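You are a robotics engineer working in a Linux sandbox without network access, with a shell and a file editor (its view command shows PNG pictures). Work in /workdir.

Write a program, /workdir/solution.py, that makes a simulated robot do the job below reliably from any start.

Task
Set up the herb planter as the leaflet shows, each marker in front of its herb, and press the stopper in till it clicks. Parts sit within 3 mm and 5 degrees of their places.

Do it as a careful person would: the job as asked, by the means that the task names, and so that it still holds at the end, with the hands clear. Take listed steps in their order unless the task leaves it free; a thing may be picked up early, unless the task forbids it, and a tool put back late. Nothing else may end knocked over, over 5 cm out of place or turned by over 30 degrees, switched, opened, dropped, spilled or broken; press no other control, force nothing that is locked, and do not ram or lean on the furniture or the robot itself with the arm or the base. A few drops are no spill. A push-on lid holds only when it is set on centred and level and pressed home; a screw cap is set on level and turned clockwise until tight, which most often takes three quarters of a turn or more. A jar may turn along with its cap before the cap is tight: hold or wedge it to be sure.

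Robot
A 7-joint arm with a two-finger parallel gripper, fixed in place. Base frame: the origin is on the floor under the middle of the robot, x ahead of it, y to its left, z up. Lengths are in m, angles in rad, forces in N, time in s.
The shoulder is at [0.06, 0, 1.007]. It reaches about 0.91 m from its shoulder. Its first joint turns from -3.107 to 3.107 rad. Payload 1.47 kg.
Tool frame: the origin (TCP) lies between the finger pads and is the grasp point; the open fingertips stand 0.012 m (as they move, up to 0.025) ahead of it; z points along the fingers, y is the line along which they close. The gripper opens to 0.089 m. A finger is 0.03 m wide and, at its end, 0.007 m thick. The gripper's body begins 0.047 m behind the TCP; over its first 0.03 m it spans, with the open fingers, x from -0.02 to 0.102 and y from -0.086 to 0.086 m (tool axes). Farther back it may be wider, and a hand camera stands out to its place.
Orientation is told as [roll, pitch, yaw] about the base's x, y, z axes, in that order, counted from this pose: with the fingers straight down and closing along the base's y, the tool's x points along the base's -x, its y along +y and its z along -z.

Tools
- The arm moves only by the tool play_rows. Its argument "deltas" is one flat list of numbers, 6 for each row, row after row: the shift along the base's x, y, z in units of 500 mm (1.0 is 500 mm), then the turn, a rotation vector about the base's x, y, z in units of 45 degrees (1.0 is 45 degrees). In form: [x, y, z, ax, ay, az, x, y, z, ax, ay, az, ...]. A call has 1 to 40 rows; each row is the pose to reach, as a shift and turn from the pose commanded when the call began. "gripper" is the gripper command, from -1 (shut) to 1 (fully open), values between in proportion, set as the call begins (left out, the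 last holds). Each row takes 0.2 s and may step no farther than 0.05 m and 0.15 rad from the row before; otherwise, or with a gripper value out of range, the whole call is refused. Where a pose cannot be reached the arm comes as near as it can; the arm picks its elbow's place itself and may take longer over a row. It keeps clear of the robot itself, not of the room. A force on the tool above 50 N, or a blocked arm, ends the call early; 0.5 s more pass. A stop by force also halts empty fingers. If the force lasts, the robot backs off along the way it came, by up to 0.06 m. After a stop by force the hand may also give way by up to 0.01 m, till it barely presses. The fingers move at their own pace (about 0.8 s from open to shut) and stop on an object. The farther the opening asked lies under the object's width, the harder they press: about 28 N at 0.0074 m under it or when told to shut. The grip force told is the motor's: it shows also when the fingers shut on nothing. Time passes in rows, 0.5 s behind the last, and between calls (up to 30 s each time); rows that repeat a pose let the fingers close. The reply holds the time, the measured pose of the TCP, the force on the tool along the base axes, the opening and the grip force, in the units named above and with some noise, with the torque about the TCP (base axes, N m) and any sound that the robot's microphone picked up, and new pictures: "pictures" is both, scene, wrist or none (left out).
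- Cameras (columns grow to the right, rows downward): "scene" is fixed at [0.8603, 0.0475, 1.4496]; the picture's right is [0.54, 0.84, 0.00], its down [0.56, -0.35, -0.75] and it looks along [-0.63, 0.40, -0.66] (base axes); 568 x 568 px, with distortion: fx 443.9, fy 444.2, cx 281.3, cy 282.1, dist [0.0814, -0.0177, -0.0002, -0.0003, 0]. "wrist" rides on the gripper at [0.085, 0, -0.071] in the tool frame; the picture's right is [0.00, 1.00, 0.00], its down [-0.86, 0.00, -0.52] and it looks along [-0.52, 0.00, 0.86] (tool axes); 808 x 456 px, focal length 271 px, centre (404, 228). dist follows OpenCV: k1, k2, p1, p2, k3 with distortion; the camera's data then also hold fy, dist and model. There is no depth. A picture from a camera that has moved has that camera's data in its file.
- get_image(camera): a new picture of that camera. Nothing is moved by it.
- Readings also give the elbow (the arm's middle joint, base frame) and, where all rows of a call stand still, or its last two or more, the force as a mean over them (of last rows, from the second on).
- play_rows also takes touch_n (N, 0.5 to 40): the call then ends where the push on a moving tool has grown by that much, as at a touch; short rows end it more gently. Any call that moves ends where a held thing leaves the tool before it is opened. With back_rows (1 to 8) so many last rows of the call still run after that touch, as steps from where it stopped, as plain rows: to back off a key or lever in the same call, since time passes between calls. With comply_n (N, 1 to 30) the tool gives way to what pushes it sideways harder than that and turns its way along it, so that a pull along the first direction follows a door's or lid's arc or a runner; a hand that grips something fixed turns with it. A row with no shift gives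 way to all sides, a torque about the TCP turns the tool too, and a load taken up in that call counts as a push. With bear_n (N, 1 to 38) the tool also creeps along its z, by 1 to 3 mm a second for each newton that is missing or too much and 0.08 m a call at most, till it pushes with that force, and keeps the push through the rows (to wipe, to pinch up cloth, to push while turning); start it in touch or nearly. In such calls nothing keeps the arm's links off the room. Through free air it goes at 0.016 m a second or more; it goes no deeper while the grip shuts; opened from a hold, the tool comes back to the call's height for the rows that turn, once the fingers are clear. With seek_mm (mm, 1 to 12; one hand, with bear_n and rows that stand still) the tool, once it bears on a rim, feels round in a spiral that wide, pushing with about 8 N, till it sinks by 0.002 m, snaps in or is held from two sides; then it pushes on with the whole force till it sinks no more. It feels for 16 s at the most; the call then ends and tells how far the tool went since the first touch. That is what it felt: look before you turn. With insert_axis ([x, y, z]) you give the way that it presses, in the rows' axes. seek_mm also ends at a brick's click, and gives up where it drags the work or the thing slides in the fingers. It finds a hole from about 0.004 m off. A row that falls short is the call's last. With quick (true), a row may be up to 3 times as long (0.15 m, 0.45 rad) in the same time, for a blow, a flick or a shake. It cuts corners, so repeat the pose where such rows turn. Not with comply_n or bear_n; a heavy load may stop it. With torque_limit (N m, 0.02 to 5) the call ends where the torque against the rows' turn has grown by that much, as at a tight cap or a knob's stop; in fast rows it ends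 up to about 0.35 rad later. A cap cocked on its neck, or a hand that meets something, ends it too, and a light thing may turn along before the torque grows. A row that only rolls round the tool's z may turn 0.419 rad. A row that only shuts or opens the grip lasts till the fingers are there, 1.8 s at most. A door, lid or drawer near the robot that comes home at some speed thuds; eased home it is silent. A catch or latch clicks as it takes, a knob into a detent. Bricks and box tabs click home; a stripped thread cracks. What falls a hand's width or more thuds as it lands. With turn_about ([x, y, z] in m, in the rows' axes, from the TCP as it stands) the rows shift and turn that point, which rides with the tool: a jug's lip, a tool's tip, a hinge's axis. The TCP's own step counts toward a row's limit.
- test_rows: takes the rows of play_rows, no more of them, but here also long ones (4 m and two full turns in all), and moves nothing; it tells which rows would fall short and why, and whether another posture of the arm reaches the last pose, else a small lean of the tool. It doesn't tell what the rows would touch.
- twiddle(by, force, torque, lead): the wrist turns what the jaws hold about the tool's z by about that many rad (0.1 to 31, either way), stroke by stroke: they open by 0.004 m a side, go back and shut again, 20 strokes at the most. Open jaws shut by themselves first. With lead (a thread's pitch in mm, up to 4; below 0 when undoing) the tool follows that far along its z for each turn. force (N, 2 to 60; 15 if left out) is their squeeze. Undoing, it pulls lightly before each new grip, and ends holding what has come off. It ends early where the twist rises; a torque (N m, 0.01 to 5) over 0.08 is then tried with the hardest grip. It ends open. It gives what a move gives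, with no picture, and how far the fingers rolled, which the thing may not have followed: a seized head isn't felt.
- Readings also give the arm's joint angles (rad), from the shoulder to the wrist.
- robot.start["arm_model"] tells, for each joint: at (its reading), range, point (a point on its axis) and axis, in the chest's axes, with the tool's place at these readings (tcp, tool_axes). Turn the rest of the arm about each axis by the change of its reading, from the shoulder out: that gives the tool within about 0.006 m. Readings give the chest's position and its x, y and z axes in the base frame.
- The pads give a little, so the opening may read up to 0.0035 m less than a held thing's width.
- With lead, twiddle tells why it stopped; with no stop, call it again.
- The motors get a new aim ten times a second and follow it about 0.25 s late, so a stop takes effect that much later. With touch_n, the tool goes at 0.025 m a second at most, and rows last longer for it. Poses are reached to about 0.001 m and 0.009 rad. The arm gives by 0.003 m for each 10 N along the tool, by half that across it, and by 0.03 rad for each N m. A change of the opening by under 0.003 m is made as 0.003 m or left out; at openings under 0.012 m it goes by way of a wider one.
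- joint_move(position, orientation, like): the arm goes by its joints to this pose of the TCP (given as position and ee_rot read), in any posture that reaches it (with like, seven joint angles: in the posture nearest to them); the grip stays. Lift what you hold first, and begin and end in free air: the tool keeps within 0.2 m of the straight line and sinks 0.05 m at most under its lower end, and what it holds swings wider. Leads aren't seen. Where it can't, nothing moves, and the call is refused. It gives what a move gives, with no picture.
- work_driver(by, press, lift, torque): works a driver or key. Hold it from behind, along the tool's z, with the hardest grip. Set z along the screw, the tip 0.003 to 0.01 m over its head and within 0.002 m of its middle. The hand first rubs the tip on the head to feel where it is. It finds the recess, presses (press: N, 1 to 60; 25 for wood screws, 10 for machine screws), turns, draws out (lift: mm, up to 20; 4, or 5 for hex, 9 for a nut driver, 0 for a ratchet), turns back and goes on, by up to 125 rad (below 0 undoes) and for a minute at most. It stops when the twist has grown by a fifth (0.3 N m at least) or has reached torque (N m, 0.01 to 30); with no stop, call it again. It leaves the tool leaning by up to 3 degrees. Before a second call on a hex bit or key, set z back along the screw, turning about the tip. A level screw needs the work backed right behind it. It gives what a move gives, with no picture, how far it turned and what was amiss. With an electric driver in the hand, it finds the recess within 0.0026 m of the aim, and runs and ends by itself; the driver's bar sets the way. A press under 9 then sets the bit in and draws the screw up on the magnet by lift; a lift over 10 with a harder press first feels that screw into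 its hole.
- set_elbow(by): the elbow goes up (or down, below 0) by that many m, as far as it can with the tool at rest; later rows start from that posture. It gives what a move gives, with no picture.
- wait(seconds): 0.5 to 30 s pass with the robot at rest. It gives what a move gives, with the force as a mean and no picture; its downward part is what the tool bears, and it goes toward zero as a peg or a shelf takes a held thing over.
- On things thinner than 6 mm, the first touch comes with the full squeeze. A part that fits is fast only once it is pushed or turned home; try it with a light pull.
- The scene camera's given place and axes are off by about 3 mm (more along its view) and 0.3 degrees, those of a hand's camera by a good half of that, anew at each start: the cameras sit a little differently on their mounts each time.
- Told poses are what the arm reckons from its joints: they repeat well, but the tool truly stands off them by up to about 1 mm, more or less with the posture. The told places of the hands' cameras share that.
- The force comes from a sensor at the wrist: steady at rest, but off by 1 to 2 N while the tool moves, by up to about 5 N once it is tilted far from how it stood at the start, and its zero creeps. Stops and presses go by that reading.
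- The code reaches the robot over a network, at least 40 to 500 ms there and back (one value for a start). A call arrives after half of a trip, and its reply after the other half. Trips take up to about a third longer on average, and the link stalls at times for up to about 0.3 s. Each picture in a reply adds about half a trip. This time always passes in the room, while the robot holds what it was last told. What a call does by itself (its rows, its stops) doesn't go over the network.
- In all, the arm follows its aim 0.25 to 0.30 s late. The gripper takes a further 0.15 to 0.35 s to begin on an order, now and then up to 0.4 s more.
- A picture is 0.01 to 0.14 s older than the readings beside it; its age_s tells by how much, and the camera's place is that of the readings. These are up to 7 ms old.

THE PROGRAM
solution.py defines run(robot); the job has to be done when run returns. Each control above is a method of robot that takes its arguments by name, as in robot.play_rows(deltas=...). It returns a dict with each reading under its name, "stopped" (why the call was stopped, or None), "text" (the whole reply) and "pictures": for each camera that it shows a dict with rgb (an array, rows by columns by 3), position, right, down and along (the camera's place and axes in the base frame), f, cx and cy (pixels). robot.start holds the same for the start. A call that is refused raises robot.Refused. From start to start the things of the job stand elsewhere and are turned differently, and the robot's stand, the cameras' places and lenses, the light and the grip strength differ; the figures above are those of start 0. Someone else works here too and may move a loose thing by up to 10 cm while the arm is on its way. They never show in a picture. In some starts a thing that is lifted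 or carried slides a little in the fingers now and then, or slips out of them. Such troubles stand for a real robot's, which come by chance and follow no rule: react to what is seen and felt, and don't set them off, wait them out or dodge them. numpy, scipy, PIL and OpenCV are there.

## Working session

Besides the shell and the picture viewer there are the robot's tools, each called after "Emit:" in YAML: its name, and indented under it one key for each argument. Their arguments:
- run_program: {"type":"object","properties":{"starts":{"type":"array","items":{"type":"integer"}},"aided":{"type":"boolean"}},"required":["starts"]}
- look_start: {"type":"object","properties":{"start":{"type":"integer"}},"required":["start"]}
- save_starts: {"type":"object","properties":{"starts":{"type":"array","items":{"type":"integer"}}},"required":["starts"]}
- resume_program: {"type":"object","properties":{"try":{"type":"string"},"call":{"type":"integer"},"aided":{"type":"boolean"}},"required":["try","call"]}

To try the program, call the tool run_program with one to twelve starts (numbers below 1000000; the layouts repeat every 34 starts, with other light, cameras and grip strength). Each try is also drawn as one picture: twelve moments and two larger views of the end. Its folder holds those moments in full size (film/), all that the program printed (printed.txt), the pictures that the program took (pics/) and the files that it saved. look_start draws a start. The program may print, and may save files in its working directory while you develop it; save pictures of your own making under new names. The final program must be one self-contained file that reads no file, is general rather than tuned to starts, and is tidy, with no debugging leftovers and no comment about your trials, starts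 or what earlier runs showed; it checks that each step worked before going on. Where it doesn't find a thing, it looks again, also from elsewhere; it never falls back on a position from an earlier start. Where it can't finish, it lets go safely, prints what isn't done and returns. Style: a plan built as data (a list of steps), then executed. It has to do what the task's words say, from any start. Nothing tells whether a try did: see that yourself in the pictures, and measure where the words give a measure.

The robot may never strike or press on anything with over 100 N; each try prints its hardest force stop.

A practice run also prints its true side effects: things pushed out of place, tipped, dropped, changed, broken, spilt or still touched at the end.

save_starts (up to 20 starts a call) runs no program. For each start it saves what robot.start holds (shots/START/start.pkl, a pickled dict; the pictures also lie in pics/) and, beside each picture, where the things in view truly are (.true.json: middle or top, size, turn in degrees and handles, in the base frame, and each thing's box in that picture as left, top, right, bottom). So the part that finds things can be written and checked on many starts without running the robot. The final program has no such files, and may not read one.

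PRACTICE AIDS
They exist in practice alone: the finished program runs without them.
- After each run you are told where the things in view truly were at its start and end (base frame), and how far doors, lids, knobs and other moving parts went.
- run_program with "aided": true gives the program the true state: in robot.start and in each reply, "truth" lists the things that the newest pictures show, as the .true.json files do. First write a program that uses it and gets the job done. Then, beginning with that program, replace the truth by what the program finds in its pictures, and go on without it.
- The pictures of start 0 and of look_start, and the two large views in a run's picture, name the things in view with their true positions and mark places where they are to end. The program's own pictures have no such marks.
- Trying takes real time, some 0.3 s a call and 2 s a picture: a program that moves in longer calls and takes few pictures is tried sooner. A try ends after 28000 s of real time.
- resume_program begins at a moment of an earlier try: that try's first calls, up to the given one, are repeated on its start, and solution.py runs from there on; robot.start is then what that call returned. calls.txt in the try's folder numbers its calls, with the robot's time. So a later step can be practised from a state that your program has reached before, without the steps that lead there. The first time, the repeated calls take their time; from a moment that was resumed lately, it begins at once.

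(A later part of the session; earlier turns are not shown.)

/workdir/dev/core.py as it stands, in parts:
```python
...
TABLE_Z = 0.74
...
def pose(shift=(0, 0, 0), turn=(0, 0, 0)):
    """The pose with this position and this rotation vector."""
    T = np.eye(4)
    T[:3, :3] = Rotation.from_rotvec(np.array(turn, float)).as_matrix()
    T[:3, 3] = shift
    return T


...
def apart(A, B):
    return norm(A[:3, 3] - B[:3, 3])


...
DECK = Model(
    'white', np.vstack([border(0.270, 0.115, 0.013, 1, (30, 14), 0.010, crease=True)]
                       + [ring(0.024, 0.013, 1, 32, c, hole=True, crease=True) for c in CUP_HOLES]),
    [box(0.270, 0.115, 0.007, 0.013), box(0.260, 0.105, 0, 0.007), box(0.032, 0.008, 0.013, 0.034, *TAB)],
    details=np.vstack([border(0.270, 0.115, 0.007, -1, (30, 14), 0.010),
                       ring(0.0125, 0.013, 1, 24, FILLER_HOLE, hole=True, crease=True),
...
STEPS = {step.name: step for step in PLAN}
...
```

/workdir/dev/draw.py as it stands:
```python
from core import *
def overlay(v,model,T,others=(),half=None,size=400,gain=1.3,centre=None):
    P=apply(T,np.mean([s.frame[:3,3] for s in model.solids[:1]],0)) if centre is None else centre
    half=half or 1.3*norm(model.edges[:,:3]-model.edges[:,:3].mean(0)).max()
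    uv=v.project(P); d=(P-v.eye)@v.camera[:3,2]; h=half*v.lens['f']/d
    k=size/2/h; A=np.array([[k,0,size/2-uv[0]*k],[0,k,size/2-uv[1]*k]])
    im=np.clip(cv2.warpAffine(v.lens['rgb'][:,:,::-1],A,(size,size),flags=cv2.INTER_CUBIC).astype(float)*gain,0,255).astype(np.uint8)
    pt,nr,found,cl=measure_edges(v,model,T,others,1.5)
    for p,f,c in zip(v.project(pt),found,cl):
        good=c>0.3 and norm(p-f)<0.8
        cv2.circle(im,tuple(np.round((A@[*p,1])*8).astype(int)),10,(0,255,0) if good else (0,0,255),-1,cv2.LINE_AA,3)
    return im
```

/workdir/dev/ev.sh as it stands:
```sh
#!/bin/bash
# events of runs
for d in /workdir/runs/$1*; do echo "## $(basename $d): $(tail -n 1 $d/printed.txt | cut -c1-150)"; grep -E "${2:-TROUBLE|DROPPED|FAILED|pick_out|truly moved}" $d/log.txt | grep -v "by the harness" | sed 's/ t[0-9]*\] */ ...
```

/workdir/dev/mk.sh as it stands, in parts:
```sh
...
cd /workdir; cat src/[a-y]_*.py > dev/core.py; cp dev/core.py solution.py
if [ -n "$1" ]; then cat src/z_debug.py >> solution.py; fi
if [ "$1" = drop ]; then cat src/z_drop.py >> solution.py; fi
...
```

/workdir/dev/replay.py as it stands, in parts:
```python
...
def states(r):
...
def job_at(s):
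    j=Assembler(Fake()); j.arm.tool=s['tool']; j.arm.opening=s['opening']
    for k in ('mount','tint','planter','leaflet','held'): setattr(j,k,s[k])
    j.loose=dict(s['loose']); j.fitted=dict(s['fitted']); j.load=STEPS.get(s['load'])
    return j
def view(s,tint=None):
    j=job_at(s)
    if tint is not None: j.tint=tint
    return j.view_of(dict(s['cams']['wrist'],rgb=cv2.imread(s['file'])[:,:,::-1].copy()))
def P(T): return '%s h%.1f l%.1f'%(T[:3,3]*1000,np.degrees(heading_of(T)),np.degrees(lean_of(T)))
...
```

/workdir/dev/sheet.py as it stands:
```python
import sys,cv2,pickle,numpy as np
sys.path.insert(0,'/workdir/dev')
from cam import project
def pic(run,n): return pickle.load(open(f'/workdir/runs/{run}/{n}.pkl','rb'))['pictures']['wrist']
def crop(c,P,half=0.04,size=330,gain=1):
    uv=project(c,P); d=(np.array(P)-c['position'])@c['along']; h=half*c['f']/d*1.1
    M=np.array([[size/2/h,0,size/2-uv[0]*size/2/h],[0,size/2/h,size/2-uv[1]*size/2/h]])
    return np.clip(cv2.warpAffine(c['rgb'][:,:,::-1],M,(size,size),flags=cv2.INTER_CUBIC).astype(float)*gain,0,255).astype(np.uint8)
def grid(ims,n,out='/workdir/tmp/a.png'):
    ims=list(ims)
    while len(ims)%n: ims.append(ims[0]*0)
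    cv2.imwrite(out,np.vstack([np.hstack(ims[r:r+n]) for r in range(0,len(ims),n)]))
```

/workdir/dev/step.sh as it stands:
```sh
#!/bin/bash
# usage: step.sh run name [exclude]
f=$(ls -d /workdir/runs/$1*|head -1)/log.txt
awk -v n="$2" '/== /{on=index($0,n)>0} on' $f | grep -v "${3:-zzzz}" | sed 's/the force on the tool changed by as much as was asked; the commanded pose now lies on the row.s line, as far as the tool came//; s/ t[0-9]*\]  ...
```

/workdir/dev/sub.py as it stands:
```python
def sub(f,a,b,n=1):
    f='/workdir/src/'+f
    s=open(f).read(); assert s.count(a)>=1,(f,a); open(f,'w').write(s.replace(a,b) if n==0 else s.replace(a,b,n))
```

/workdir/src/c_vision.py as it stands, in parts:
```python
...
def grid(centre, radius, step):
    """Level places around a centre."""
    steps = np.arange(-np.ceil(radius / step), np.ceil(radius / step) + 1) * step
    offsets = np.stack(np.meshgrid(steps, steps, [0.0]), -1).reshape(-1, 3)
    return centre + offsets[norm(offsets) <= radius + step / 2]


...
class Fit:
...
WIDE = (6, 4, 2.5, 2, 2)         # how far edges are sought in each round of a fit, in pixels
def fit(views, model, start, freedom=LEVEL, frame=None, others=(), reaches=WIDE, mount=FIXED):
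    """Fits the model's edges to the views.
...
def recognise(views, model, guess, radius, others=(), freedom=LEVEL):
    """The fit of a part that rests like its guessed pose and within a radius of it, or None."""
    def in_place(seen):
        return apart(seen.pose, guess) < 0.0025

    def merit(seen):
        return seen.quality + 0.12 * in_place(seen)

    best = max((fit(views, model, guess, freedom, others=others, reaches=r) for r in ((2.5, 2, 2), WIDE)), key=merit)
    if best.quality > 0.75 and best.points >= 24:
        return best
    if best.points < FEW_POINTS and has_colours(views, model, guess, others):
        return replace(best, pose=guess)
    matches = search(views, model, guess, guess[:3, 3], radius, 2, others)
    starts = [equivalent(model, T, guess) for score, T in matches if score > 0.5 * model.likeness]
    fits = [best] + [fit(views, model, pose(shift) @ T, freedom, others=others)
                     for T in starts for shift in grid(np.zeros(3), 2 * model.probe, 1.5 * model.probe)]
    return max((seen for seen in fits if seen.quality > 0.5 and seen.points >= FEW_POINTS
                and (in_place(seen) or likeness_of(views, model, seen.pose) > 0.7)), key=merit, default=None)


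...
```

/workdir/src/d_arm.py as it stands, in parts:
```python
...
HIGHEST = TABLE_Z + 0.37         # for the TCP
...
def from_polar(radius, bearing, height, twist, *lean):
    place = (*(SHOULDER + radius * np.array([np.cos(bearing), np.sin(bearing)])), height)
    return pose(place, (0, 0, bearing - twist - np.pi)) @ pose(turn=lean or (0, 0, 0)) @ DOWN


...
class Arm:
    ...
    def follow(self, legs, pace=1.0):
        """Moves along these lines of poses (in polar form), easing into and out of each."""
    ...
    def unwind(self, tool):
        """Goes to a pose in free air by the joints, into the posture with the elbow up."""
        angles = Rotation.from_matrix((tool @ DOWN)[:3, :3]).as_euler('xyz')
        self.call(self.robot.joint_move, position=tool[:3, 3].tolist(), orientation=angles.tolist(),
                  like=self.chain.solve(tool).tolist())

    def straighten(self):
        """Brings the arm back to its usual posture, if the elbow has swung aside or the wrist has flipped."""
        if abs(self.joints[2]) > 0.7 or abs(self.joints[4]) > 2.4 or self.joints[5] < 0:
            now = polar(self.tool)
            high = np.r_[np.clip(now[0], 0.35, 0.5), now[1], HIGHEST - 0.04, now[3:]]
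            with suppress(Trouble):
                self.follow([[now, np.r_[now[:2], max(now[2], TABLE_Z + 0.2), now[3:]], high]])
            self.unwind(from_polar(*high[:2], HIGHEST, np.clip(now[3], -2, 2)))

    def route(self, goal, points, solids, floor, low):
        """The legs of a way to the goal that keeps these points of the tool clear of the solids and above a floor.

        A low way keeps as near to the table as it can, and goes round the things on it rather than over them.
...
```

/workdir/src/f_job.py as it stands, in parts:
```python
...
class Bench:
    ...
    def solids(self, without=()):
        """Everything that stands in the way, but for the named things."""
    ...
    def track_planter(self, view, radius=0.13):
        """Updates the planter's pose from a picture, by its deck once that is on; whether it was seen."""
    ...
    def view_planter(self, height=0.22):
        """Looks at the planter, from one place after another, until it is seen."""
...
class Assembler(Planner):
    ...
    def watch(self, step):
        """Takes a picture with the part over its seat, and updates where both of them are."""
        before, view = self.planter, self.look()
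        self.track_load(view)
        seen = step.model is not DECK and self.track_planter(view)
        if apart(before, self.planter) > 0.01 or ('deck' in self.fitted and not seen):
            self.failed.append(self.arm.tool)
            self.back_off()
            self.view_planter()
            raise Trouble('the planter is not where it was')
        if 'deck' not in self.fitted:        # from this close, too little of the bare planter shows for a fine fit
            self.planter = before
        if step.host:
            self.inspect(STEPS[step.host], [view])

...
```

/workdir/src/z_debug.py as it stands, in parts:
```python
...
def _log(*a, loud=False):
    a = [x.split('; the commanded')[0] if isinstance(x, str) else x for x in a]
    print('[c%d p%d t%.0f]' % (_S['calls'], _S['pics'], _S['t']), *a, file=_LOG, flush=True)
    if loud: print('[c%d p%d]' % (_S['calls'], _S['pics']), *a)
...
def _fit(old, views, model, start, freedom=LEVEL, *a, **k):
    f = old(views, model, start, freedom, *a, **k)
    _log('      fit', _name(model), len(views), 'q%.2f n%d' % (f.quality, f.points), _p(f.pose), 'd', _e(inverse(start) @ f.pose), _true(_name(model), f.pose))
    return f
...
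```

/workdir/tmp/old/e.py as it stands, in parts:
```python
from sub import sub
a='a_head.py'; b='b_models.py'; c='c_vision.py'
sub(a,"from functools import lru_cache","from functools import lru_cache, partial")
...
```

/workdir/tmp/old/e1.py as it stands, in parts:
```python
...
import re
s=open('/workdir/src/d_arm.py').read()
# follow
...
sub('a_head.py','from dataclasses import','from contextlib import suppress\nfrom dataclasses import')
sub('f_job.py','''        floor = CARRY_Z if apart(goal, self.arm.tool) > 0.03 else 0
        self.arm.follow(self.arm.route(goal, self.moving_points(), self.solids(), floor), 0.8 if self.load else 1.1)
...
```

Emit:
run_program:
  starts: [174,175]

```text
start 174: the program ran to its end; ended at 813 s after 300 calls; force stops 0; side effects: none; picture: runs/024_start174/film.png
truly, at the start (base frame, m): green herb planter middle [0.425, 0.499, 0.772], turned -37.0 degrees; water level float middle [0.471, 0.203, 0.784], turned -40.0 degrees; planter deck middle [0.33, 0.319, 0.757], turned -39.0 degrees; planting cup middle [0.202, 0.468, 0.766], turned 23.0 degrees; rosemary seedling middle [0.041, 0.583, 0.791], turned 149.0 degrees; rosemary marker middle [0.663, 0.242, 0.762], turned 46.0 degrees; planting cup middle [0.368, 0.745, 0.766], turned 14.0 degrees; purple basil seedling middle [0.074, 0.673, 0.791], turned -137.0 degrees; basil marker middle [0.571, 0.147, 0.762], turned 46.0 degrees; planting cup middle [0.208, 0.598, 0.766], turned 141.0 degrees; golden thyme seedling middle [0.145, 0.656, 0.791], turned 32.0 degrees; thyme marker middle [0.617, 0.195, 0.762], turned 46.0 degrees; filler neck middle [0.534, 0.236, 0.752], turned -98.0 degrees; filler stopper middle [0.608, 0.272, 0.749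], turned -56.0 degrees; stock carton middle [-0.049, 0.742, 0.751], turned 50.0 degrees
truly, at the end (base frame, m): green herb planter middle [0.425, 0.499, 0.772], turned -37.0 degrees; water level float middle [0.528, 0.459, 0.789], turned 12.0 degrees; planter deck middle [0.425, 0.5, 0.815], turned -37.0 degrees; planting cup middle [0.467, 0.482, 0.797], turned 135.0 degrees; rosemary seedling middle [0.356, 0.568, 0.826], turned 81.0 degrees; rosemary marker middle [0.325, 0.526, 0.815], turned 143.0 degrees; planting cup middle [0.355, 0.567, 0.797], turned -53.0 degrees; purple basil seedling middle [0.412, 0.525, 0.826], turned 23.0 degrees; basil marker middle [0.38, 0.484, 0.815], turned -37.0 degrees; planting cup middle [0.411, 0.524, 0.797], turned 132.0 degrees; golden thyme seedling middle [0.467, 0.482, 0.826], turned 146.0 degrees; thyme marker middle [0.436, 0.441, 0.815], turned -37.0 degrees; filler neck middle [0.495, 0.417, 0.813], turned -45.0 degrees; filler stopper middle [0.495, 0.417, 0.83], turned -33.0 degrees; marker holder middle [0.617, 0.195, 0.749], turned -44.0 degrees
The herb planter is set up.

start 175: the program ran to its end; ended at 864 s after 324 calls; force stops 0; side effects: none; picture: runs/024_start175/film.png
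truly, at the start (base frame, m): green herb planter middle [0.546, -0.028, 0.772], turned -103.0 degrees; water level float middle [0.413, -0.274, 0.784], turned -106.0 degrees; planter deck middle [0.346, -0.072, 0.757], turned -90.0 degrees; planting cup middle [0.332, 0.157, 0.766], turned -145.0 degrees; rosemary seedling middle [0.458, 0.354, 0.791], turned -69.0 degrees; rosemary marker middle [0.455, -0.341, 0.762], turned -1.0 degrees; planting cup middle [0.579, 0.194, 0.766], turned -60.0 degrees; purple basil seedling middle [0.467, 0.213, 0.791], turned -159.0 degrees; basil marker middle [0.324, -0.338, 0.762], turned -1.0 degrees; planting cup middle [0.741, 0.255, 0.766], turned -127.0 degrees; golden thyme seedling middle [0.365, 0.296, 0.791], turned -90.0 degrees; thyme marker middle [0.389, -0.339, 0.762], turned -1.0 degrees; filler neck middle [0.606, -0.251, 0.752], turned -13.0 degrees; filler stopper middle [0.486, -0.265, 0.749], turned -96.0 degrees
truly, at the end (base frame, m): green herb planter middle [0.546, -0.029, 0.772], turned -103.0 degrees; water level float middle [0.552, -0.139, 0.789], turned -61.0 degrees; planter deck middle [0.547, -0.029, 0.815], turned -103.0 degrees; planting cup middle [0.582, 0.061, 0.797], turned 6.0 degrees; rosemary seedling middle [0.581, 0.061, 0.826], turned 73.0 degrees; rosemary marker middle [0.53, 0.073, 0.815], turned -104.0 degrees; planting cup middle [0.564, -0.007, 0.797], turned 115.0 degrees; purple basil seedling middle [0.565, -0.007, 0.826], turned 38.0 degrees; basil marker middle [0.514, 0.005, 0.815], turned 76.0 degrees; planting cup middle [0.549, -0.077, 0.797], turned -79.0 degrees; golden thyme seedling middle [0.548, -0.076, 0.826], turned -145.0 degrees; thyme marker middle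 [0.498, -0.064, 0.815], turned 78.0 degrees; filler neck middle [0.5, -0.127, 0.813], turned 19.0 degrees; filler stopper middle [0.5, -0.127, 0.83], turned -49.0 degrees; leaflet middle [0.853, -0.084, 0.873], turned -108.0 degrees; marker holder middle [0.389, -0.339, 0.749], turned -91.0 degrees
The herb planter is set up.
```

```bash
cd /workdir; grep -B3 -A4 "refused" runs/023_start173/log.txt | sed 's/ \+/ /g' | cut -c1-200; grep -h "travel" runs/023_start173/log.txt | grep -B2 -A1 "^\[c2[01]" | sed 's/ \+/ /g' | cut -c1-160; W=190 dev/step.sh 023_start200 "float" | sed -n 8,40p
```

```text
[c210 p70 t505] == basil marker
[c210 p70 t505] choose_grasp ('basil marker', 0.04, 0.06, '[ 334.2 -647.8 787.6] h93.8 l6.0', [0.7, -1.17, 0.79, 0.34, 0.0, 0.1, -0.0], '[ 0. 1.3 43.6] r[ 124.2 -124.2 6.5]') 2.1s
[c211 p70 t509] set_opening (0.06, 0.06) 2.0s
[c212 p70 t511] TROUBLE a move was refused: it found no way there; nothing moved ['straighten', 'unwind', 'call']
[c215 p70 t517] unwind (([-1.07, -0.04, 0.39, 1.67, 0.01, 1.51, -0.81], 1.3021), '[ 425.9 -288.8 1109.6] h-172.7 l0.1') 2.7s
[c215 p70 t517] == basil marker
[c215 p70 t517] choose_grasp ('basil marker', 0.04, 0.06, '[ 334.2 -647.8 787.6] h93.8 l6.0', [0.7, -1.17, 0.79, 0.34, 0.0, 0.1, -0.0], '[ 0. 1.3 43.6] r[ 124.2 -124.2 6.5]') 2.2s
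[c216 p70 t520] set_opening (0.06, 0.06) 1.6s
[c17 p8 t50] travel ('[ 324.9 -346.2 930. ] h170.9 l0.0', ([-0.74, -0.08, -0.18, 2.23, -0.01, 0.98, -0.76], 1.3031)) 2.6s
[c19 p9 t54] travel ('[ 295.5 -366.8 930. ] h79.2 l0.0', ([-0.78, -0.07, -0.22, 2.23, -0.01, 0.98, 0.77], 1.3028)) 2.6s
[c21 p10 t59] travel ('[ 275.4 -339.3 930. ] h-6.7 l0.0', ([-0.92, -0.18, -0.09, 2.34, -0.01, 0.98, 2.26], 1.3049)) 2.7s
[c23 p11 t63] travel ('[ 539. -315. 930.] h26.7 l0.0', ([-0.65, 0.38, 0.09, 1.65, -0.04, 1.12, 2.12], 1.26)) 2.1s
--
[c189 p63 t464] travel ('[ 463.7 -656.7 883. ] h90.0 l30.0', ([-1.05, 0.88, 0.14, 1.14, -0.58, 0.75, 0.94], 1.153)) 3.0s
[c199 p66 t488] travel ('[ 426.8 -290.5 908.5] h-172.9 l30.0', ([-2.51, 0.6, 1.71, 2.47, -0.36, 0.46, -0.69], 1.2539)) 7.5s
[c217 p70 t524] travel ('[ 334.2 -647.8 879.6] h93.8 l6.0', ([-1.18, 0.85, 0.03, 1.07, -0.07, 1.13, 0.38], 1.1608)) 2.5s
[c227 p73 t549] travel ('[ 430.6 -359.3 901.3] h-173.0 l5.9', ([-1.31, 0.21, 0.54, 2.04, -0.03, 0.86, -0.88], 1.284)) 7.6s
[c30 p14] fit float 1 q0.97 n76 [607.5 -35.6 740. ] h60.0 d [ 0.2 -0.2 0. ] r[ 0. 0. -0.] TRUE d[-0.5 -0.4 -0.5] yaw -67.0 tilt 0
[c30 p14] fit float 1 q0.97 n76 [607.5 -35.6 740. ] h60.0 d [ 0.2 -0.2 0. ] r[ 0. 0. -0.] TRUE d[-0.5 -0.4 -0.5] yaw -67.0 tilt 0
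[c32 p14] lower ('36.6', 4, '[607.4 -35.3 828.3] h59.9 l0.2', [0.0, -0.1, 0.3]) 1.8s
[c33 p14] set_opening (0, 0.0061) 2.0s
[c34 p15] fit float 1 q0.96 n54 [607.1 -35.6 740. ] h60.0 d [-0.1 0.3 0. ] r[-0. -0. 0.] TRUE d[-0.1 -0.4 0.5] yaw -67.0 tilt 0
[c37 p15] travel ('[642.7 264.7 930. ] h-125.6 l0.1', ([0.22, 0.64, 0.3, 1.27, -0.19, 1.25, -0.42], 1.2121)) 14.0s
[c38 p16] fit planter 1 q0.86 n84 [673.1 271.9 740. ] h134.8 d [-0.3 -0.1 0. ] r[0. 0. 0.] TRUE d[-0.1 0.1 -0.5] yaw 135.0 tilt 0
[c38 p16] fit planter 1 q0.86 n84 [673.1 271.9 740. ] h134.8 d [-0.3 -0.1 0. ] r[0. 0. 0.] TRUE d[-0.1 0.1 -0.5] yaw 135.0 tilt 0
[c39 p16] travel ('[577.1 325.8 945.9] h-45.3 l0.1', ([0.14, 0.56, 0.58, 1.42, -0.31, 1.25, -1.61], 1.2312)) 6.5s
[c40 p17] fit float 1 q0.96 n54 [577.5 326. 857.2] h-45.3 d [-0. 0. -0.] r[0. 0. 0.] TRUE d[-1.5 -0. 0.3] yaw -172.0 tilt 0
[c40 p17] fit planter 1 q0.66 n46 [673.5 271.4 740. ] h134.7 d [-0.6 0.1 0. ] r[ 0. 0. -0.1] TRUE d[-0.5 0.6 -0.5] yaw 135.0 tilt 0
[c40 p17] fit planter 1 q0.68 n46 [675.9 268.8 740. ] h134.6 d [-4.2 0.1 0. ] r[ 0. 0. -0.1] TRUE d[-2.9 3.2 -0.5] yaw 135.0 tilt 0
[c40 p17] search planter 1 ['0.71 [673.1 268.9 740. ] h-47.0 l0.0', '0.55 [628.1 319.9 740. ] h136.6 l0.0'] 0.1s
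[c40 p17] fit planter 1 q0.15 n49 [660.6 252.6 740. ] h134.7 d [-2.8 3.3 0. ] r[0. 0. 1.7] TRUE d[12.4 19.4 -0.5] yaw 135.0 tilt 0
[c40 p17] fit planter 1 q0.70 n45 [676.4 268.2 740. ] h134.6 d [ 6. -10.2 0. ] r[0. 0. 1.6] TRUE d[-3.4 3.8 -0.5] yaw 135.0 tilt 0
[c40 p17] fit planter 1 q0.82 n40 [688.7 255.9 740. ] h134.6 d [-3.2 -2. 0. ] r[0. 0. 1.6] TRUE d[-15.7 16.1 -0.5] yaw 135.0 tilt 0
[c40 p17] fit planter 1 q0.07 n50 [670.2 268.3 740. ] h134.4 d [-6.6 -6.3 0. ] r[0. 0. 1.4] TRUE d[ 2.8 3.7 -0.5] yaw 135.0 tilt 0
[c40 p17] fit planter 1 q0.68 n46 [675.9 268.7 740. ] h134.6 d [-2. -2. 0.] r[0. 0. 1.7] TRUE d[-2.9 3.3 -0.5] yaw 135.0 tilt 0
[c40 p17] fit planter 1 q0.10 n45 [678.2 267.8 740. ] h130.5 d [3.9 5.8 0. ] r[ 0. 0. -2.4] TRUE d[-5.2 4.2 -0.5] yaw 135.0 tilt 0
[c40 p17] fit planter 1 q0.64 n46 [672.3 272.5 740. ] h134.6 d [-13.7 -2.5 0. ] r[0. 0. 1.7] TRUE d[ 0.7 -0.5 -0.5] yaw 135.0 tilt 0
[c40 p17] fit planter 1 q0.17 n45 [676. 270.9 740. ] h130.6 d [-9.3 4.6 0. ] r[ 0. 0. -2.3] TRUE d[-3. 1.1 -0.5] yaw 135.0 tilt 0
[c40 p17] fit planter 1 q0.10 n45 [691.3 284.2 740. ] h133.7 d [-1.8 -6.8 0. ] r[0. 0. 0.7] TRUE d[-18.3 -12.2 -0.5] yaw 135.0 tilt 0
[c40 p17] fit planter 1 q0.07 n65 [611. 302.8 740. ] h134.8 d [0.2 7.2 0. ] r[ 0. 0. -1.8] TRUE d[ 62. -30.8 -0.5] yaw 135.0 tilt 0
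[c40 p17] fit planter 1 q0.52 n60 [632.8 312.5 740. ] h134.6 d [-0.2 -6.6 0. ] r[ 0. 0. -1.9] TRUE d[ 40.2 -40.5 -0.5] yaw 135.0 tilt 0
[c40 p17] fit planter 1 q0.54 n58 [638.7 306.5 740. ] h134.6 d [0.1 1.9 0. ] r[ 0. 0. -1.9] TRUE d[ 34.3 -34.5 -0.5] yaw 135.0 tilt 0
[c40 p17] fit planter 1 q0.49 n63 [620.9 324.6 740. ] h134.6 d [-0.2 -6.7 0. ] r[ 0. 0. -1.9] TRUE d[ 52.1 -52.6 -0.5] yaw 135.0 tilt 0
[c40 p17] fit planter 1 q0.51 n61 [626.8 318.6 740. ] h134.6 d [0.1 1.8 0. ] r[ 0. 0. -1.9] TRUE d[ 46.2 -46.6 -0.5] yaw 135.0 tilt 0
[c40 p17] fit planter 1 q0.05 n57 [640.1 319.9 740. ] h135.3 d [ 0. -0.1 0. ] r[ 0. 0. -1.2] TRUE d[ 32.9 -47.9 -0.5] yaw 135.0 tilt 0
[c40 p17] fit planter 1 q0.47 n64 [614.9 330.7 740. ] h134.7 d [0.1 1.7 0. ] r[ 0. 0. -1.9] TRUE d[ 58.1 -58.7 -0.5] yaw 135.0 tilt 0
[c40 p17] fit planter 1 q0.04 n59 [628.1 331.9 740. ] h135.4 d [ 0. -0. 0.] r[ 0. 0. -1.2] TRUE d[ 44.9 -59.9 -0.5] yaw 135.0 tilt 0
[c40 p17] fit planter 1 q0.46 n60 [646.6 340.8 740. ] h143.7 d [ 1.4 -11. 0. ] r[0. 0. 7.1] TRUE d[ 26.4 -68.8 -0.5] yaw 135.0 tilt 0
[c41 p17] travel ('[660.3 221.8 960. ] h-129.7 l0.1', ([0.18, 0.63, 0.27, 1.2, -0.16, 1.33, -0.44], 1.2149)) 6.7s
[c42 p18] fit planter 1 q0.56 n88 [688.4 256.3 740. ] h134.8 d [ 0.5 -0.1 0. ] r[0. 0. 0.2] TRUE d[-15.4 15.7 -0.5] yaw 135.0 tilt 0
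```

```bash
cd /workdir; cat > dev/t1.py <<'E'
from sub import sub
sub('f_job.py','''        seen = step.model is not DECK and self.track_planter(view)
        if apart(before, self.planter) > 0.01 or ('deck' in self.fitted and not seen):
''','''        if 'deck' in self.fitted and (not self.track_planter(view) or apart(before, self.planter) > 0.01):
''')
sub('f_job.py','''        if 'deck' not in self.fitted:        # from this close, too little of the bare planter shows for a fine fit
            self.planter = before
''','')
sub('f_job.py','''        if 'deck' not in self.fitted:
            self.view_planter(0.19)
''','''        if 'deck' not in self.fitted:        # from close by, too little of the bare planter shows
            self.view_planter(0.19)
''')
sub('c_vision.py','''        return seen.quality + 0.12 * in_place(seen)

    best = max((fit(views, model, guess, freedom, others=others, reaches=r) for r in ((2.5, 2, 2), WIDE)), key=merit)
''','''        return seen.quality * min(seen.points / max(fits[0].points, 1), 1) + 0.12 * in_place(seen)

    fits = [fit(views, model, guess, freedom, others=others, reaches=reaches) for reaches in ((2.5, 2, 2), WIDE)]
    best = max(fits, key=merit)
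''')
sub('c_vision.py','''    fits = [best] + [fit(views, model, pose(shift) @ T, freedom, others=others)
                     for T in starts for shift in grid(np.zeros(3), 2 * model.probe, 1.5 * model.probe)]
''','''    fits += [fit(views, model, pose(shift) @ T, freedom, others=others)
             for T in starts for shift in grid(np.zeros(3), 1.5 * model.probe, 1.5 * model.probe)]
''')
sub('d_arm.py','''            high = np.r_[np.clip(now[0], 0.35, 0.5), now[1], HIGHEST - 0.04, now[3:]]
            with suppress(Trouble):
                self.follow([[now, np.r_[now[:2], max(now[2], TABLE_Z + 0.2), now[3:]], high]])
            self.unwind(from_polar(*high[:2], HIGHEST, np.clip(now[3], -2, 2)))
''','''            with suppress(Trouble):
                self.follow([[now, np.r_[now[:2], max(now[2], TABLE_Z + 0.2), now[3:]],
                              np.r_[np.clip(now[0], 0.35, 0.5), now[1], HIGHEST - 0.04, now[3:]]]])
            for radius, twist in ((0.5, np.clip(now[3], -2, 2)), (0.55, 0), (0.42, 0)):
                with suppress(Trouble):
                    return self.unwind(from_polar(radius, now[1], HIGHEST, twist))
''')
sub('z_debug.py','''    _log('      fit',''','''    if _tb.extract_stack()[-3].name != 'recognise' or len(a) or 'reaches' in k or f.quality > 0.6: _log('      fit',''')
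E
dev/py dev/t1.py; dev/mk.sh drop "_DROP['p']=0.5"; cat > dev/t2.py <<'E'
from replay import *
S=states('022_start171'); m=STEPS['rosemary seedling'].model
for k in (46,47):
    s=S[k]; j=job_at(s); r=recognise([view(s)],m,pose((0.2797,0.1304,0.74)),0.13 if k==46 else 0.015,j.solids(['rosemary seedling'])); print(P(r.pose),r.quality)
s=states('023_start200')[17]; j=job_at(s); j.track_planter(view(s)); print(P(j.planter))
E
dev/py dev/t2.py
```

```text
[289.42 129.95 740.  ] h-0.2 l0.0 1.0
[289.11 127.97 740.  ] h-0.0 l0.0 0.98361665
[673.46 271.39 740.  ] h134.7 l0.0
```

Emit:
run_program:
  starts: [177,179,180,183]
  aided: true

```text
start 177: the program ran to its end; ended at 1291 s after 557 calls; force stops 0; side effects: none; picture: runs/025_start177/film.png
truly, at the start (base frame, m): green herb planter middle [0.386, 0.406, 0.772], turned -43.0 degrees; water level float middle [0.495, 0.207, 0.784], turned -23.0 degrees; planter deck middle [0.285, 0.301, 0.757], turned -42.0 degrees; planting cup middle [0.104, 0.438, 0.766], turned -74.0 degrees; rosemary seedling middle [0.148, 0.552, 0.791], turned -52.0 degrees; rosemary marker middle [0.568, 0.199, 0.762], turned 52.0 degrees; planting cup middle [0.31, 0.613, 0.766], turned 48.0 degrees; purple basil seedling middle [0.107, 0.624, 0.791], turned 129.0 degrees; basil marker middle [0.486, 0.095, 0.762], turned 52.0 degrees; planting cup middle [0.491, 0.495, 0.766], turned 87.0 degrees; golden thyme seedling middle [0.231, 0.665, 0.791], turned 152.0 degrees; thyme marker middle [0.527, 0.147, 0.762], turned 52.0 degrees; filler neck middle [0.688, 0.139, 0.752], turned 135.0 degrees; filler stopper middle [0.657, 0.361, 0.749], turned -7.0 degrees; marker holder middle [0.527,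 0.147, 0.749], turned -38.0 degrees
truly, at the end (base frame, m): green herb planter middle [0.386, 0.406, 0.772], turned -43.0 degrees; water level float middle [0.532, 0.247, 0.751], turned 8.0 degrees; planter deck middle [0.386, 0.406, 0.815], turned -43.0 degrees; planting cup middle [0.427, 0.384, 0.797], turned 34.0 degrees; rosemary seedling middle [0.325, 0.48, 0.826], turned 99.0 degrees; rosemary marker middle [0.289, 0.442, 0.815], turned 138.0 degrees; planting cup middle [0.375, 0.431, 0.797], turned -101.0 degrees; purple basil seedling middle [0.375, 0.432, 0.826], turned 164.0 degrees; basil marker middle [0.341, 0.393, 0.815], turned 137.0 degrees; planting cup middle [0.325, 0.48, 0.797], turned -135.0 degrees; golden thyme seedling middle [0.427, 0.385, 0.826], turned 67.0 degrees; thyme marker middle [0.392, 0.346, 0.815], turned 137.0 degrees; filler neck middle [0.448, 0.316, 0.813], turned -162.0 degrees; filler stopper middle [0.448, 0.316, 0.83], turned 174.0 degrees; marker holder middle [0.527, 0.147, 0.749], turned -38.0 degrees
[c101 p39] FAILED float
Not done: float

start 179: the program ran to its end; ended at 1258 s after 538 calls; force stops 0; side effects: none; picture: runs/025_start179/film.png
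truly, at the start (base frame, m): green herb planter middle [0.435, 0.497, 0.772], turned -27.0 degrees; water level float middle [0.452, 0.305, 0.784], turned -39.0 degrees; planter deck middle [0.283, 0.385, 0.757], turned -38.0 degrees; planting cup middle [0.302, 0.676, 0.766], turned 15.0 degrees; rosemary seedling middle [0.134, 0.654, 0.791], turned -151.0 degrees; rosemary marker middle [0.616, 0.257, 0.762], turned 41.0 degrees; planting cup middle [0.02, 0.681, 0.766], turned 160.0 degrees; purple basil seedling middle [0.094, 0.596, 0.791], turned -161.0 degrees; basil marker middle [0.517, 0.169, 0.762], turned 41.0 degrees; planting cup middle [0.193, 0.756, 0.766], turned 43.0 degrees; golden thyme seedling middle [0.172, 0.574, 0.791], turned 126.0 degrees; thyme marker middle [0.567, 0.213, 0.762], turned 41.0 degrees; filler neck middle [0.625, 0.174, 0.752], turned -112.0 degrees; filler stopper middle [0.511, 0.3, 0.749], turned -46.0 degrees; marker holder middle [0.567, 0.213, 0.749], turned -49.0 degrees
truly, at the end (base frame, m): green herb planter middle [0.436, 0.497, 0.772], turned -27.0 degrees; water level float middle [0.544, 0.475, 0.789], turned 9.0 degrees; planter deck middle [0.436, 0.496, 0.815], turned -27.0 degrees; planting cup middle [0.482, 0.488, 0.797], turned -34.0 degrees; rosemary seedling middle [0.356, 0.55, 0.826], turned 124.0 degrees; rosemary marker middle [0.333, 0.504, 0.815], turned -27.0 degrees; planting cup middle [0.419, 0.518, 0.797], turned 163.0 degrees; purple basil seedling middle [0.419, 0.519, 0.826], turned -53.0 degrees; basil marker middle [0.396, 0.472, 0.815], turned -27.0 degrees; planting cup middle [0.356, 0.549, 0.797], turned 78.0 degrees; golden thyme seedling middle [0.482, 0.488, 0.826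], turned 68.0 degrees; thyme marker middle [0.457, 0.44, 0.815], turned -28.0 degrees; filler neck middle [0.52, 0.426, 0.813], turned -97.0 degrees; filler stopper middle [0.52, 0.426, 0.83], turned 17.0 degrees; marker holder middle [0.567, 0.213, 0.749], turned -49.0 degrees
The herb planter is set up.

start 180: the program ran to its end; ended at 540 s after 229 calls; force stops 0; side effects: none; picture: runs/025_start180/film.png
truly, at the start (base frame, m): green herb planter middle [0.573, -0.058, 0.772], turned -80.0 degrees; water level float middle [0.385, -0.213, 0.784], turned -61.0 degrees; planter deck middle [0.385, -0.029, 0.757], turned -102.0 degrees; planting cup middle [0.423, 0.296, 0.766], turned 150.0 degrees; rosemary seedling middle [0.396, 0.22, 0.791], turned 167.0 degrees; rosemary marker middle [0.601, -0.374, 0.762], turned -1.0 degrees; planting cup middle [0.658, 0.158, 0.766], turned 73.0 degrees; purple basil seedling middle [0.591, 0.286, 0.791], turned 117.0 degrees; basil marker middle [0.469, -0.372, 0.762], turned -1.0 degrees; planting cup middle [0.513, 0.359, 0.766], turned 172.0 degrees; golden thyme seedling middle [0.489, 0.22, 0.791], turned 94.0 degrees; thyme marker middle [0.535, -0.373, 0.762], turned -1.0 degrees; filler neck middle [0.698, -0.168, 0.752], turned -178.0 degrees; filler stopper middle [0.682, -0.256, 0.749], turned -70.0 degrees; stock carton middle [0.39, 0.51, 0.751], turned 5.0 degrees; butter portion middle [0.52, 0.505, 0.751], turned -10.0 degrees
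truly, at the end (base frame, m): green herb planter middle [0.573, -0.058, 0.772], turned -80.0 degrees; water level float middle [0.622, -0.158, 0.789], turned 9.0 degrees; planter deck middle [0.573, -0.058, 0.815], turned -80.0 degrees; planting cup middle [0.355, -0.208, 0.766], turned 160.0 degrees; rosemary seedling middle [0.396, 0.22, 0.791], turned 167.0 degrees; rosemary marker middle [0.601, -0.374, 0.762], turned -1.0 degrees; planting cup middle [0.581, -0.031, 0.797], turned 129.0 degrees; purple basil seedling middle [0.633, 0.241, 0.758], turned 43.0 degrees; basil marker middle [0.469, -0.372, 0.762], turned -1.0 degrees; planting cup middle [0.568, 0.038, 0.797], turned -28.0 degrees; golden thyme seedling middle [0.489, 0.22, 0.791], turned 94.0 degrees; thyme marker middle [0.535, -0.373, 0.762], turned -1.0 degrees; filler neck middle [0.698, -0.168, 0.752], turned -178.0 degrees; filler stopper middle [0.682, -0.256, 0.749], turned -70.0 degrees; marker holder middle [0.535, -0.373, 0.749], turned -91.0 degrees
Gave up: the arm fell short of its aim
Not done: thyme cup, rosemary seedling, basil seedling, thyme seedling, rosemary marker, basil marker, thyme marker, filler neck, stopper

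start 183: the program ran to its end; ended at 1366 s after 567 calls; force stops 0; side effects: none; picture: runs/025_start183/film.png
truly, at the start (base frame, m): green herb planter middle [0.595, 0.113, 0.772], turned -97.0 degrees; water level float middle [0.447, -0.069, 0.784], turned -129.0 degrees; planter deck middle [0.425, 0.11, 0.757], turned -97.0 degrees; planting cup middle [0.412, 0.5, 0.766], turned 119.0 degrees; rosemary seedling middle [0.419, 0.338, 0.791], turned 140.0 degrees; rosemary marker middle [0.523, -0.166, 0.762], turned 0.0 degrees; planting cup middle [0.71, 0.483, 0.766], turned 105.0 degrees; purple basil seedling middle [0.603, 0.33, 0.791], turned -100.0 degrees; basil marker middle [0.391, -0.166, 0.762], turned 0.0 degrees; planting cup middle [0.5, 0.303, 0.766], turned 18.0 degrees; golden thyme seedling middle [0.515, 0.43, 0.791], turned -158.0 degrees; thyme marker middle [0.457, -0.166, 0.762], turned 0.0 degrees; filler neck middle [0.626, -0.3, 0.752], turned -5.0 degrees; filler stopper middle [0.53, -0.107, 0.749], turned 35.0 degrees; marker holder middle [0.457, -0.166, 0.749], turned -90.0 degrees
truly, at the end (base frame, m): green herb planter middle [0.595, 0.113, 0.772], turned -97.0 degrees; water level float middle [0.612, 0.004, 0.789], turned -93.0 degrees; planter deck middle [0.596, 0.113, 0.815], turned -97.0 degrees; planting cup middle [0.61, 0.137, 0.797], turned -130.0 degrees; rosemary seedling middle [0.619, 0.206, 0.826], turned 23.0 degrees; rosemary marker middle [0.567, 0.212, 0.815], turned -97.0 degrees; planting cup middle [0.603, 0.067, 0.797], turned 125.0 degrees; purple basil seedling middle [0.611, 0.137, 0.826], turned 34.0 degrees; basil marker middle [0.56, 0.143, 0.815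], turned 83.0 degrees; planting cup middle [0.619, 0.206, 0.797], turned 99.0 degrees; golden thyme seedling middle [0.603, 0.068, 0.826], turned -27.0 degrees; thyme marker middle [0.55, 0.074, 0.815], turned -98.0 degrees; filler neck middle [0.559, 0.011, 0.813], turned 51.0 degrees; filler stopper middle [0.559, 0.011, 0.83], turned -136.0 degrees; marker holder middle [0.456, -0.166, 0.749], turned -90.0 degrees; leaflet middle [0.881, 0.017, 0.873], turned -103.0 degrees
The herb planter is set up.
```

```bash
cd /workdir; W=185 dev/ev.sh 025 "TROUBLE|DROPPED|FAILED|identify" | sed "s/\['.*\]$//"
```

```text
## 025_start177: Not done: float
[c38 p15] DROPPED float at [516.9 398.2 832.4] h101.6 l0.3 planter frame [100.7 84.7 181.5]
[c54 p21] identify float 3 [528.2 275.1 750.4] q0.92 n204 [526.7 290.7 750.7] h48.5 l89.8 TRUE d[-1.1 0.4 0.1] yaw 8.0 tilt 90 3s
[c54 p21] TROUBLE the float cannot be reached 
[c69 p27] identify float 3 [528.9 274.4 750.4] q0.97 n188 [526.6 290.5 750.4] h92.1 l89.6 TRUE d[-1. 0.5 0.3] yaw 8.0 tilt 90 2s
[c69 p27] TROUBLE the float cannot be reached 
[c85 p33] identify float 3 [528.8 274.3 750.4] q0.93 n191 [526.5 290.4 750.6] h115.9 l90.0 TRUE d[-1. 0.7 0.4] yaw 8.0 tilt 90 2s
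[c85 p33] TROUBLE the float cannot be reached 
[c101 p39] identify float 3 [528.7 274.1 750.4] q0.89 n189 [526.6 290.5 750.5] h-78.1 l89.6 TRUE d[-1.1 0.5 0.2] yaw 8.0 tilt 90 3s
[c101 p39] TROUBLE the float cannot be reached 
[c101 p39] FAILED float
[c118 p42] DROPPED deck at [311.3 278. 832.8] h-34.3 l0.3 planter frame [ 34.8 -93.1 133.5]
[c136 p48] identify deck 3 [255.2 336.9 753. ] q0.96 n463 [311.3 308.2 739.8] h-45.0 l0.1 TRUE d[-0.3 -0.2 0.2] yaw -45.0 tilt 0 8s
[c142 p49] TROUBLE the hand met something on its way to the deck 
[c150 p50] TROUBLE the hand met something on its way to the deck 
[c187 p60] DROPPED rosemary cup at [432.9 508. 817. ] h-163.7 l0.2 planter frame [-36.5 106.7 138.7]
[c201 p66] identify rosemary cup 3 [332.4 626.5 767.5] None 2s
[c207 p69] identify rosemary cup 3 [541.8 293.5 767.5] None 2s
[c213 p72] identify rosemary cup 3 [455.4 503.5 785. ] q0.73 n330 [456. 503.5 740.1] h52.9 l1.0 TRUE d[-0.6 -0.4 -0.1] yaw 110.0 tilt 0 4s
[c306 p98] DROPPED basil seedling at [306.5 507. 905. ] h-8.8 l0.2 planter frame [-127.2 19.7 231.8]
[c321 p104] identify basil seedling 3 [267.2 546.4 759. ] q0.76 n164 [284.5 528.2 758. ] h-31.4 l89.7 TRUE d[-0.5 -0.3 0.3] yaw 45.0 tilt 90 2s
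[c339 p108] TROUBLE the basil seedling needs another grip 
[c354 p114] identify basil seedling 3 [192.3 376.6 759. ] q0.71 n172 [186.4 400.9 758.2] h-82.2 l89.6 TRUE d[-0.4 0.1 0.1] yaw -169.0 tilt 90 2s
[c386 p122] DROPPED thyme seedling at [370.3 578.6 796.2] h165.7 l0.2 planter frame [-130.6 115.1 124.5]
[c401 p128] identify thyme seedling 3 [332.8 616. 765. ] q0.90 n119 [331.1 615.6 740.2] h1.2 l0.4 TRUE d[-0.3 0.6 -0.2] yaw 141.0 tilt 0 1s
[c433 p137] DROPPED rosemary marker at [334.5 389.9 879.3] h120.8 l0.1 planter frame [-26.7 -47.3 181.1]
[c448 p143] identify rosemary marker 3 [372. 358.3 844. ] q0.76 n158 [371.5 358.3 810.7] h-73.5 l0.3 TRUE d[-0.6 -0.4 0.3] yaw 106.0 tilt 0 24s
## 025_start179: The herb planter is set up.
[c126 p44] DROPPED thyme cup at [347.9 623.7 846.1] h-93.6 l0.3 planter frame [-136.1 70.9 169.2]
[c141 p50] identify rosemary cup 3 [277.4 656.7 767.5] q0.73 n312 [320.9 673.5 761. ] h-64.4 l82.6 TRUE d[-0.6 0.1 0.7] yaw 104.0 tilt 83 3s
[c173 p58] DROPPED rosemary seedling at [333. 566. 851.9] h-51.4 l0.3 planter frame [-123.8 15. 178.3]
[c189 p64] identify rosemary seedling 3 [278.2 603.6 759. ] q0.82 n155 [298.6 587.3 758.7] h81.7 l89.7 TRUE d[-0.4 0.1 -0.4] yaw -129.0 tilt 90 2s
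[c207 p68] TROUBLE the rosemary seedling needs another grip 
[c223 p74] identify rosemary seedling 3 [250.1 350.1 759. ] q0.79 n154 [271.4 361.8 758.3] h-150.3 l89.8 TRUE d[-0.7 -0.6 -0.1] yaw -59.0 tilt 90 2s
[c254 p82] DROPPED basil seedling at [418.5 518.7 878. ] h2.6 l0.1 planter frame [-25.5 11.5 204.8]
[c263 p86] TROUBLE the basil seedling is not in its seat 
[c280 p92] identify basil seedling 3 [440.8 516.4 830. ] q0.63 n154 [413.1 521.9 842.1] h-20.4 l88.8 TRUE d[ 0.1 -0.1 -0. ] yaw -107.0 tilt 90 2s
[c295 p95] TROUBLE the basil seedling needs another grip 
[c309 p101] identify basil seedling 3 [328.1 297.1 759. ] q0.64 n156 [352.7 305.3 758.9] h19.6 l89.2 TRUE d[-1. -1.1 -0.2] yaw 108.0 tilt 90 2s
[c316 p104] identify basil seedling 3 [290.1 229.7 759. ] None 0s
[c322 p107] identify basil seedling 3 [308.3 302.5 765. ] q0.77 n154 [352.1 305. 758.3] h20.9 l89.7 TRUE d[-0.5 -0.6 -0. ] yaw 108.0 tilt 90 2s
[c416 p134] DROPPED thyme marker at [554.1 250.2 786.3] h-149.1 l0.1 planter frame [ 220.1 -164.4 89.6]
[c432 p140] identify thyme marker 3 [549.9 248.3 743.5] q0.91 n114 [563.4 240.4 743.3] h-20.7 l89.9 TRUE d[-0.6 -0.1 -0.3] yaw 61.0 tilt 90 26s
[c469 p149] DROPPED filler neck at [624.1 218.1 785.8] h137.7 l0.1 planter frame [ 296.4 -158.9 83.1]
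[c485 p155] identify filler neck 3 [637.6 173.1 765. ] q0.94 n284 [625.7 174. 740.4] h-4.5 l0.4 TRUE d[-0.7 -1. -0.9] yaw -118.0 tilt 0 3s
## 025_start180: Not done: thyme cup, rosemary seedling, basil seedling, thyme seedling, rosemary marker, basil marker, thyme marker, filler neck, stopper
[c75 p28] DROPPED deck at [385.8 -49.5 785.5] h-97.1 l0.1 planter frame [ -17.5 -136.5 86.7]
[c91 p34] identify deck 3 [387.7 31.8 753. ] q0.91 n667 [395.1 -32. 739.9] h-102.6 l0.1 TRUE d[0.9 1. 0.1] yaw -102.0 tilt 0 8s
[c170 p58] DROPPED thyme cup at [613.3 156.3 787.5] h139.1 l0.2 planter frame [-203.4 78.8 110.6]
[c185 p64] identify rosemary cup 3 [513.1 136.6 767.5] q0.72 n312 [542.7 168.7 761.1] h-96.8 l82.7 TRUE d[0.4 0.7 0.6] yaw 141.0 tilt 83 3s
[c201 p67] TROUBLE the arm fell short of its aim 
[c203 p67] TROUBLE a move was refused: it found no way there; nothing moved 
[c203 p67] TROUBLE a move was refused: it found no way there; nothing moved 
[c203 p67] TROUBLE a move was refused: it found no way there; nothing moved 
[c204 p67] TROUBLE the arm fell short of its aim 
[c206 p67] TROUBLE the arm fell short of its aim 
[c206 p67] TROUBLE a move was refused: it found no way there; nothing moved 
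[c206 p67] TROUBLE a move was refused: it found no way there; nothing moved 
[c206 p67] TROUBLE a move was refused: it found no way there; nothing moved 
[c207 p67] TROUBLE the arm fell short of its aim 
[c209 p67] TROUBLE the arm fell short of its aim 
[c209 p67] TROUBLE a move was refused: it found no way there; nothing moved 
[c209 p67] TROUBLE a move was refused: it found no way there; nothing moved 
[c209 p67] TROUBLE a move was refused: it found no way there; nothing moved 
[c210 p67] TROUBLE the arm fell short of its aim 
## 025_start183: The herb planter is set up.
[c162 p56] DROPPED rosemary seedling at [549.5 297.5 803.1] h-147.4 l0.2 planter frame [-177.3 -67.1 129.8]
[c177 p62] identify rosemary seedling 3 [530.8 312.5 765. ] q0.92 n109 [530.2 313.8 740.5] h8.8 l0.2 TRUE d[ 0.6 0.2 -0.5] yaw -126.0 tilt 0 2s
[c215 p77] identify basil seedling 3 [604.9 337.9 759. ] q0.95 n101 [601. 330.6 740.4] h46.2 l0.2 TRUE d[ 0.2 -0.6 -0.4] yaw -105.0 tilt 0 1s
[c226 p79] DROPPED basil seedling at [614.7 252.4 905.9] h-120.8 l0.3 planter frame [-141.1 3.2 232.4]
[c240 p85] identify basil seedling 3 [624. 259.9 765. ] q0.95 n96 [624.4 264.3 740.3] h153.8 l0.2 TRUE d[-0.3 -0.4 -0.3] yaw -3.0 tilt 0 2s
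[c294 p100] DROPPED rosemary marker at [548.2 195.4 846.6] h80.8 l1.5 planter frame [-74.5 -55.3 150. ]
[c310 p106] identify rosemary marker 3 [494.1 146.4 743.5] q0.94 n178 [525.3 138.3 743.9] h-168.8 l89.9 TRUE d[ 0.1 -0.7 -0.9] yaw 76.0 tilt 90 21s
[c366 p121] DROPPED thyme marker at [ 483.9 -140.9 785.7] h11.5 l0.1 planter frame [266. -77.7 87.5]
[c382 p127] identify thyme marker 3 [ 454.8 -113.8 743.5] q0.77 n117 [ 474.8 -139.2 747.2] h6.6 l83.6 TRUE d[ 0.1 -1. -2.2] yaw 37.0 tilt 90 22s
[c382 p127] TROUBLE the thyme marker cannot be reached 
[c397 p133] identify thyme marker 3 [ 455.1 -113.2 743.5] q0.78 n121 [ 474.9 -139.3 745.5] h23.1 l86.1 TRUE d[-0. -1. -1.2] yaw 37.0 tilt 90 28s
[c397 p133] TROUBLE the thyme marker cannot be reached 
[c412 p139] identify thyme marker 3 [ 455.1 -113.3 743.5] q0.73 n124 [ 474.6 -139.3 744.8] h42.0 l86.1 TRUE d[ 0.2 -1. -0.6] yaw 37.0 tilt 90 22s
[c495 p161] DROPPED filler neck at [558.4 -53.2 836. ] h73.2 l0.1 planter frame [169.3 -16.5 132.1]
[c513 p167] identify filler neck 3 [572. -87. 765.] q0.94 n275 [561.2 -86.3 740.6] h7.4 l1.2 TRUE d[ 0.1 -0.9 -1.1] yaw 20.0 tilt 0 3s
```

```bash
cd /workdir; W=230 dev/step.sh 025_start180 "thyme cup" "fit\|search" | sed -n 8,40p; cat > dev/t2.py <<'E'
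from replay import *
ims=[]
for r,k in (('025_start177',20),('025_start177',49),('025_start180',64),('025_start180',67)):
    ims.append(cv2.imread(states(r)[k]['file']))
sgrid(ims,2)
E
dev/py dev/t2.py
```

```text
[c170 p58] truly slid planting cup [ 63.6 62.6 -48.6] tilt 83 w 0.0
[c170 p58] DROPPED thyme cup at [613.3 156.3 787.5] h139.1 l0.2 planter frame [-203.4 78.8 110.6]
[c170 p58] TROUBLE a move was stopped: dropped by the harness ['travel', 'follow', 'check']
[c172 p58] set_opening (0.0631, 0.0627) 1.5s
[c173 p58] == thyme cup
[c174 p58] travel ('[613.3 156.4 960. ] h75.8 l0.0', ([0.4, 0.36, -0.15, 1.59, 0.05, 1.19, 2.06], 1.2622)) 3.1s
[c176 p59] travel ('[662.5 215.8 960. ] h-160.3 l0.0', ([0.22, 0.63, 0.2, 1.18, -0.12, 1.33, 0.06], 1.2132)) 4.5s
[c178 p60] travel ('[483.3 156.4 960. ] h-69.7 l0.0', ([-0.04, -0.05, 0.39, 2.12, 0.02, 1.07, -1.59], 1.302)) 3.2s
[c180 p61] travel ('[448.1 71.6 897.5] h-79.5 l0.0', ([-0.11, -0.16, 0.28, 2.42, 0.06, 0.88, -1.62], 1.304)) 3.6s
[c182 p62] travel ('[643.1 71.6 897.5] h-113.0 l0.0', ([-0.1, 0.48, 0.27, 1.62, -0.14, 1.07, -0.96], 1.2442)) 2.5s
[c184 p63] travel ('[383.1 201.6 897.5] h-28.0 l0.0', ([0.03, -0.23, 0.52, 2.46, 0.15, 0.89, -2.22], 1.3029)) 3.3s
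[c185 p64] identify rosemary cup 3 [513.1 136.6 767.5] q0.72 n312 [542.7 168.7 761.1] h-96.8 l82.7 TRUE d[0.4 0.7 0.6] yaw 141.0 tilt 83 3s
[c185 p64] pick_out ('thyme cup', True, '[542.7 168.7 761.1] h-96.8 l82.7') 22.0s
[c185 p64] choose_grasp ('thyme cup', 0.055, 0.075, '[498.6 131. 782.2] h48.3 l39.2', [0.46, 0.29, 0.78, 2.59, -0.35, -0.59, 0.11], '[14.4 0. 59.9] r[ -0. -132. -0.]') 0.7s
[c186 p64] set_opening (0.075, 0.0748) 3.9s
[c189 p64] travel ('[498.6 131. 894.2] h48.3 l39.2', ([-0.19, -0.11, 0.68, 2.55, 1.69, -0.02, 1.0], 1.3031)) 9.2s
[c192 p65] lower ('50.4', 4, '[498.6 131.2 844.7] h48.5 l39.1', [-1.1, 1.7, 0.6]) 2.7s
[c195 p66] lower ('62.5', 4, '[498.3 130.3 781.5] h48.7 l39.5', [-1.2, 1.8, 0.9]) 3.0s
[c196 p66] set_opening (0, 0.0541) 2.5s
[c199 p67] truly slid planting cup [ 1.4 1.3 -1. ] tilt 46 w 0.0541
[c200 p67] truly slid planting cup [-0.3 0.4 -0.2] tilt 23 w 0.0541
[c201 p67] TROUBLE the arm fell short of its aim ['place', 'travel', 'follow']
[c203 p67] TROUBLE a move was refused: it found no way there; nothing moved ['straighten', 'unwind', 'call']
[c203 p67] TROUBLE a move was refused: it found no way there; nothing moved ['straighten', 'unwind', 'call']
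[c203 p67] TROUBLE a move was refused: it found no way there; nothing moved ['straighten', 'unwind', 'call']
[c203 p67] == thyme cup
[c204 p67] truly slid planting cup [-0.2 0.3 0.1] tilt 19 w 0.0541
[c204 p67] TROUBLE the arm fell short of its aim ['place', 'travel', 'follow']
[c206 p67] TROUBLE the arm fell short of its aim ['recover', 'straighten', 'follow']
[c206 p67] TROUBLE a move was refused: it found no way there; nothing moved ['straighten', 'unwind', 'call']
[c206 p67] TROUBLE a move was refused: it found no way there; nothing moved ['straighten', 'unwind', 'call']
[c206 p67] TROUBLE a move was refused: it found no way there; nothing moved ['straighten', 'unwind', 'call']
[c206 p67] == thyme cup
```

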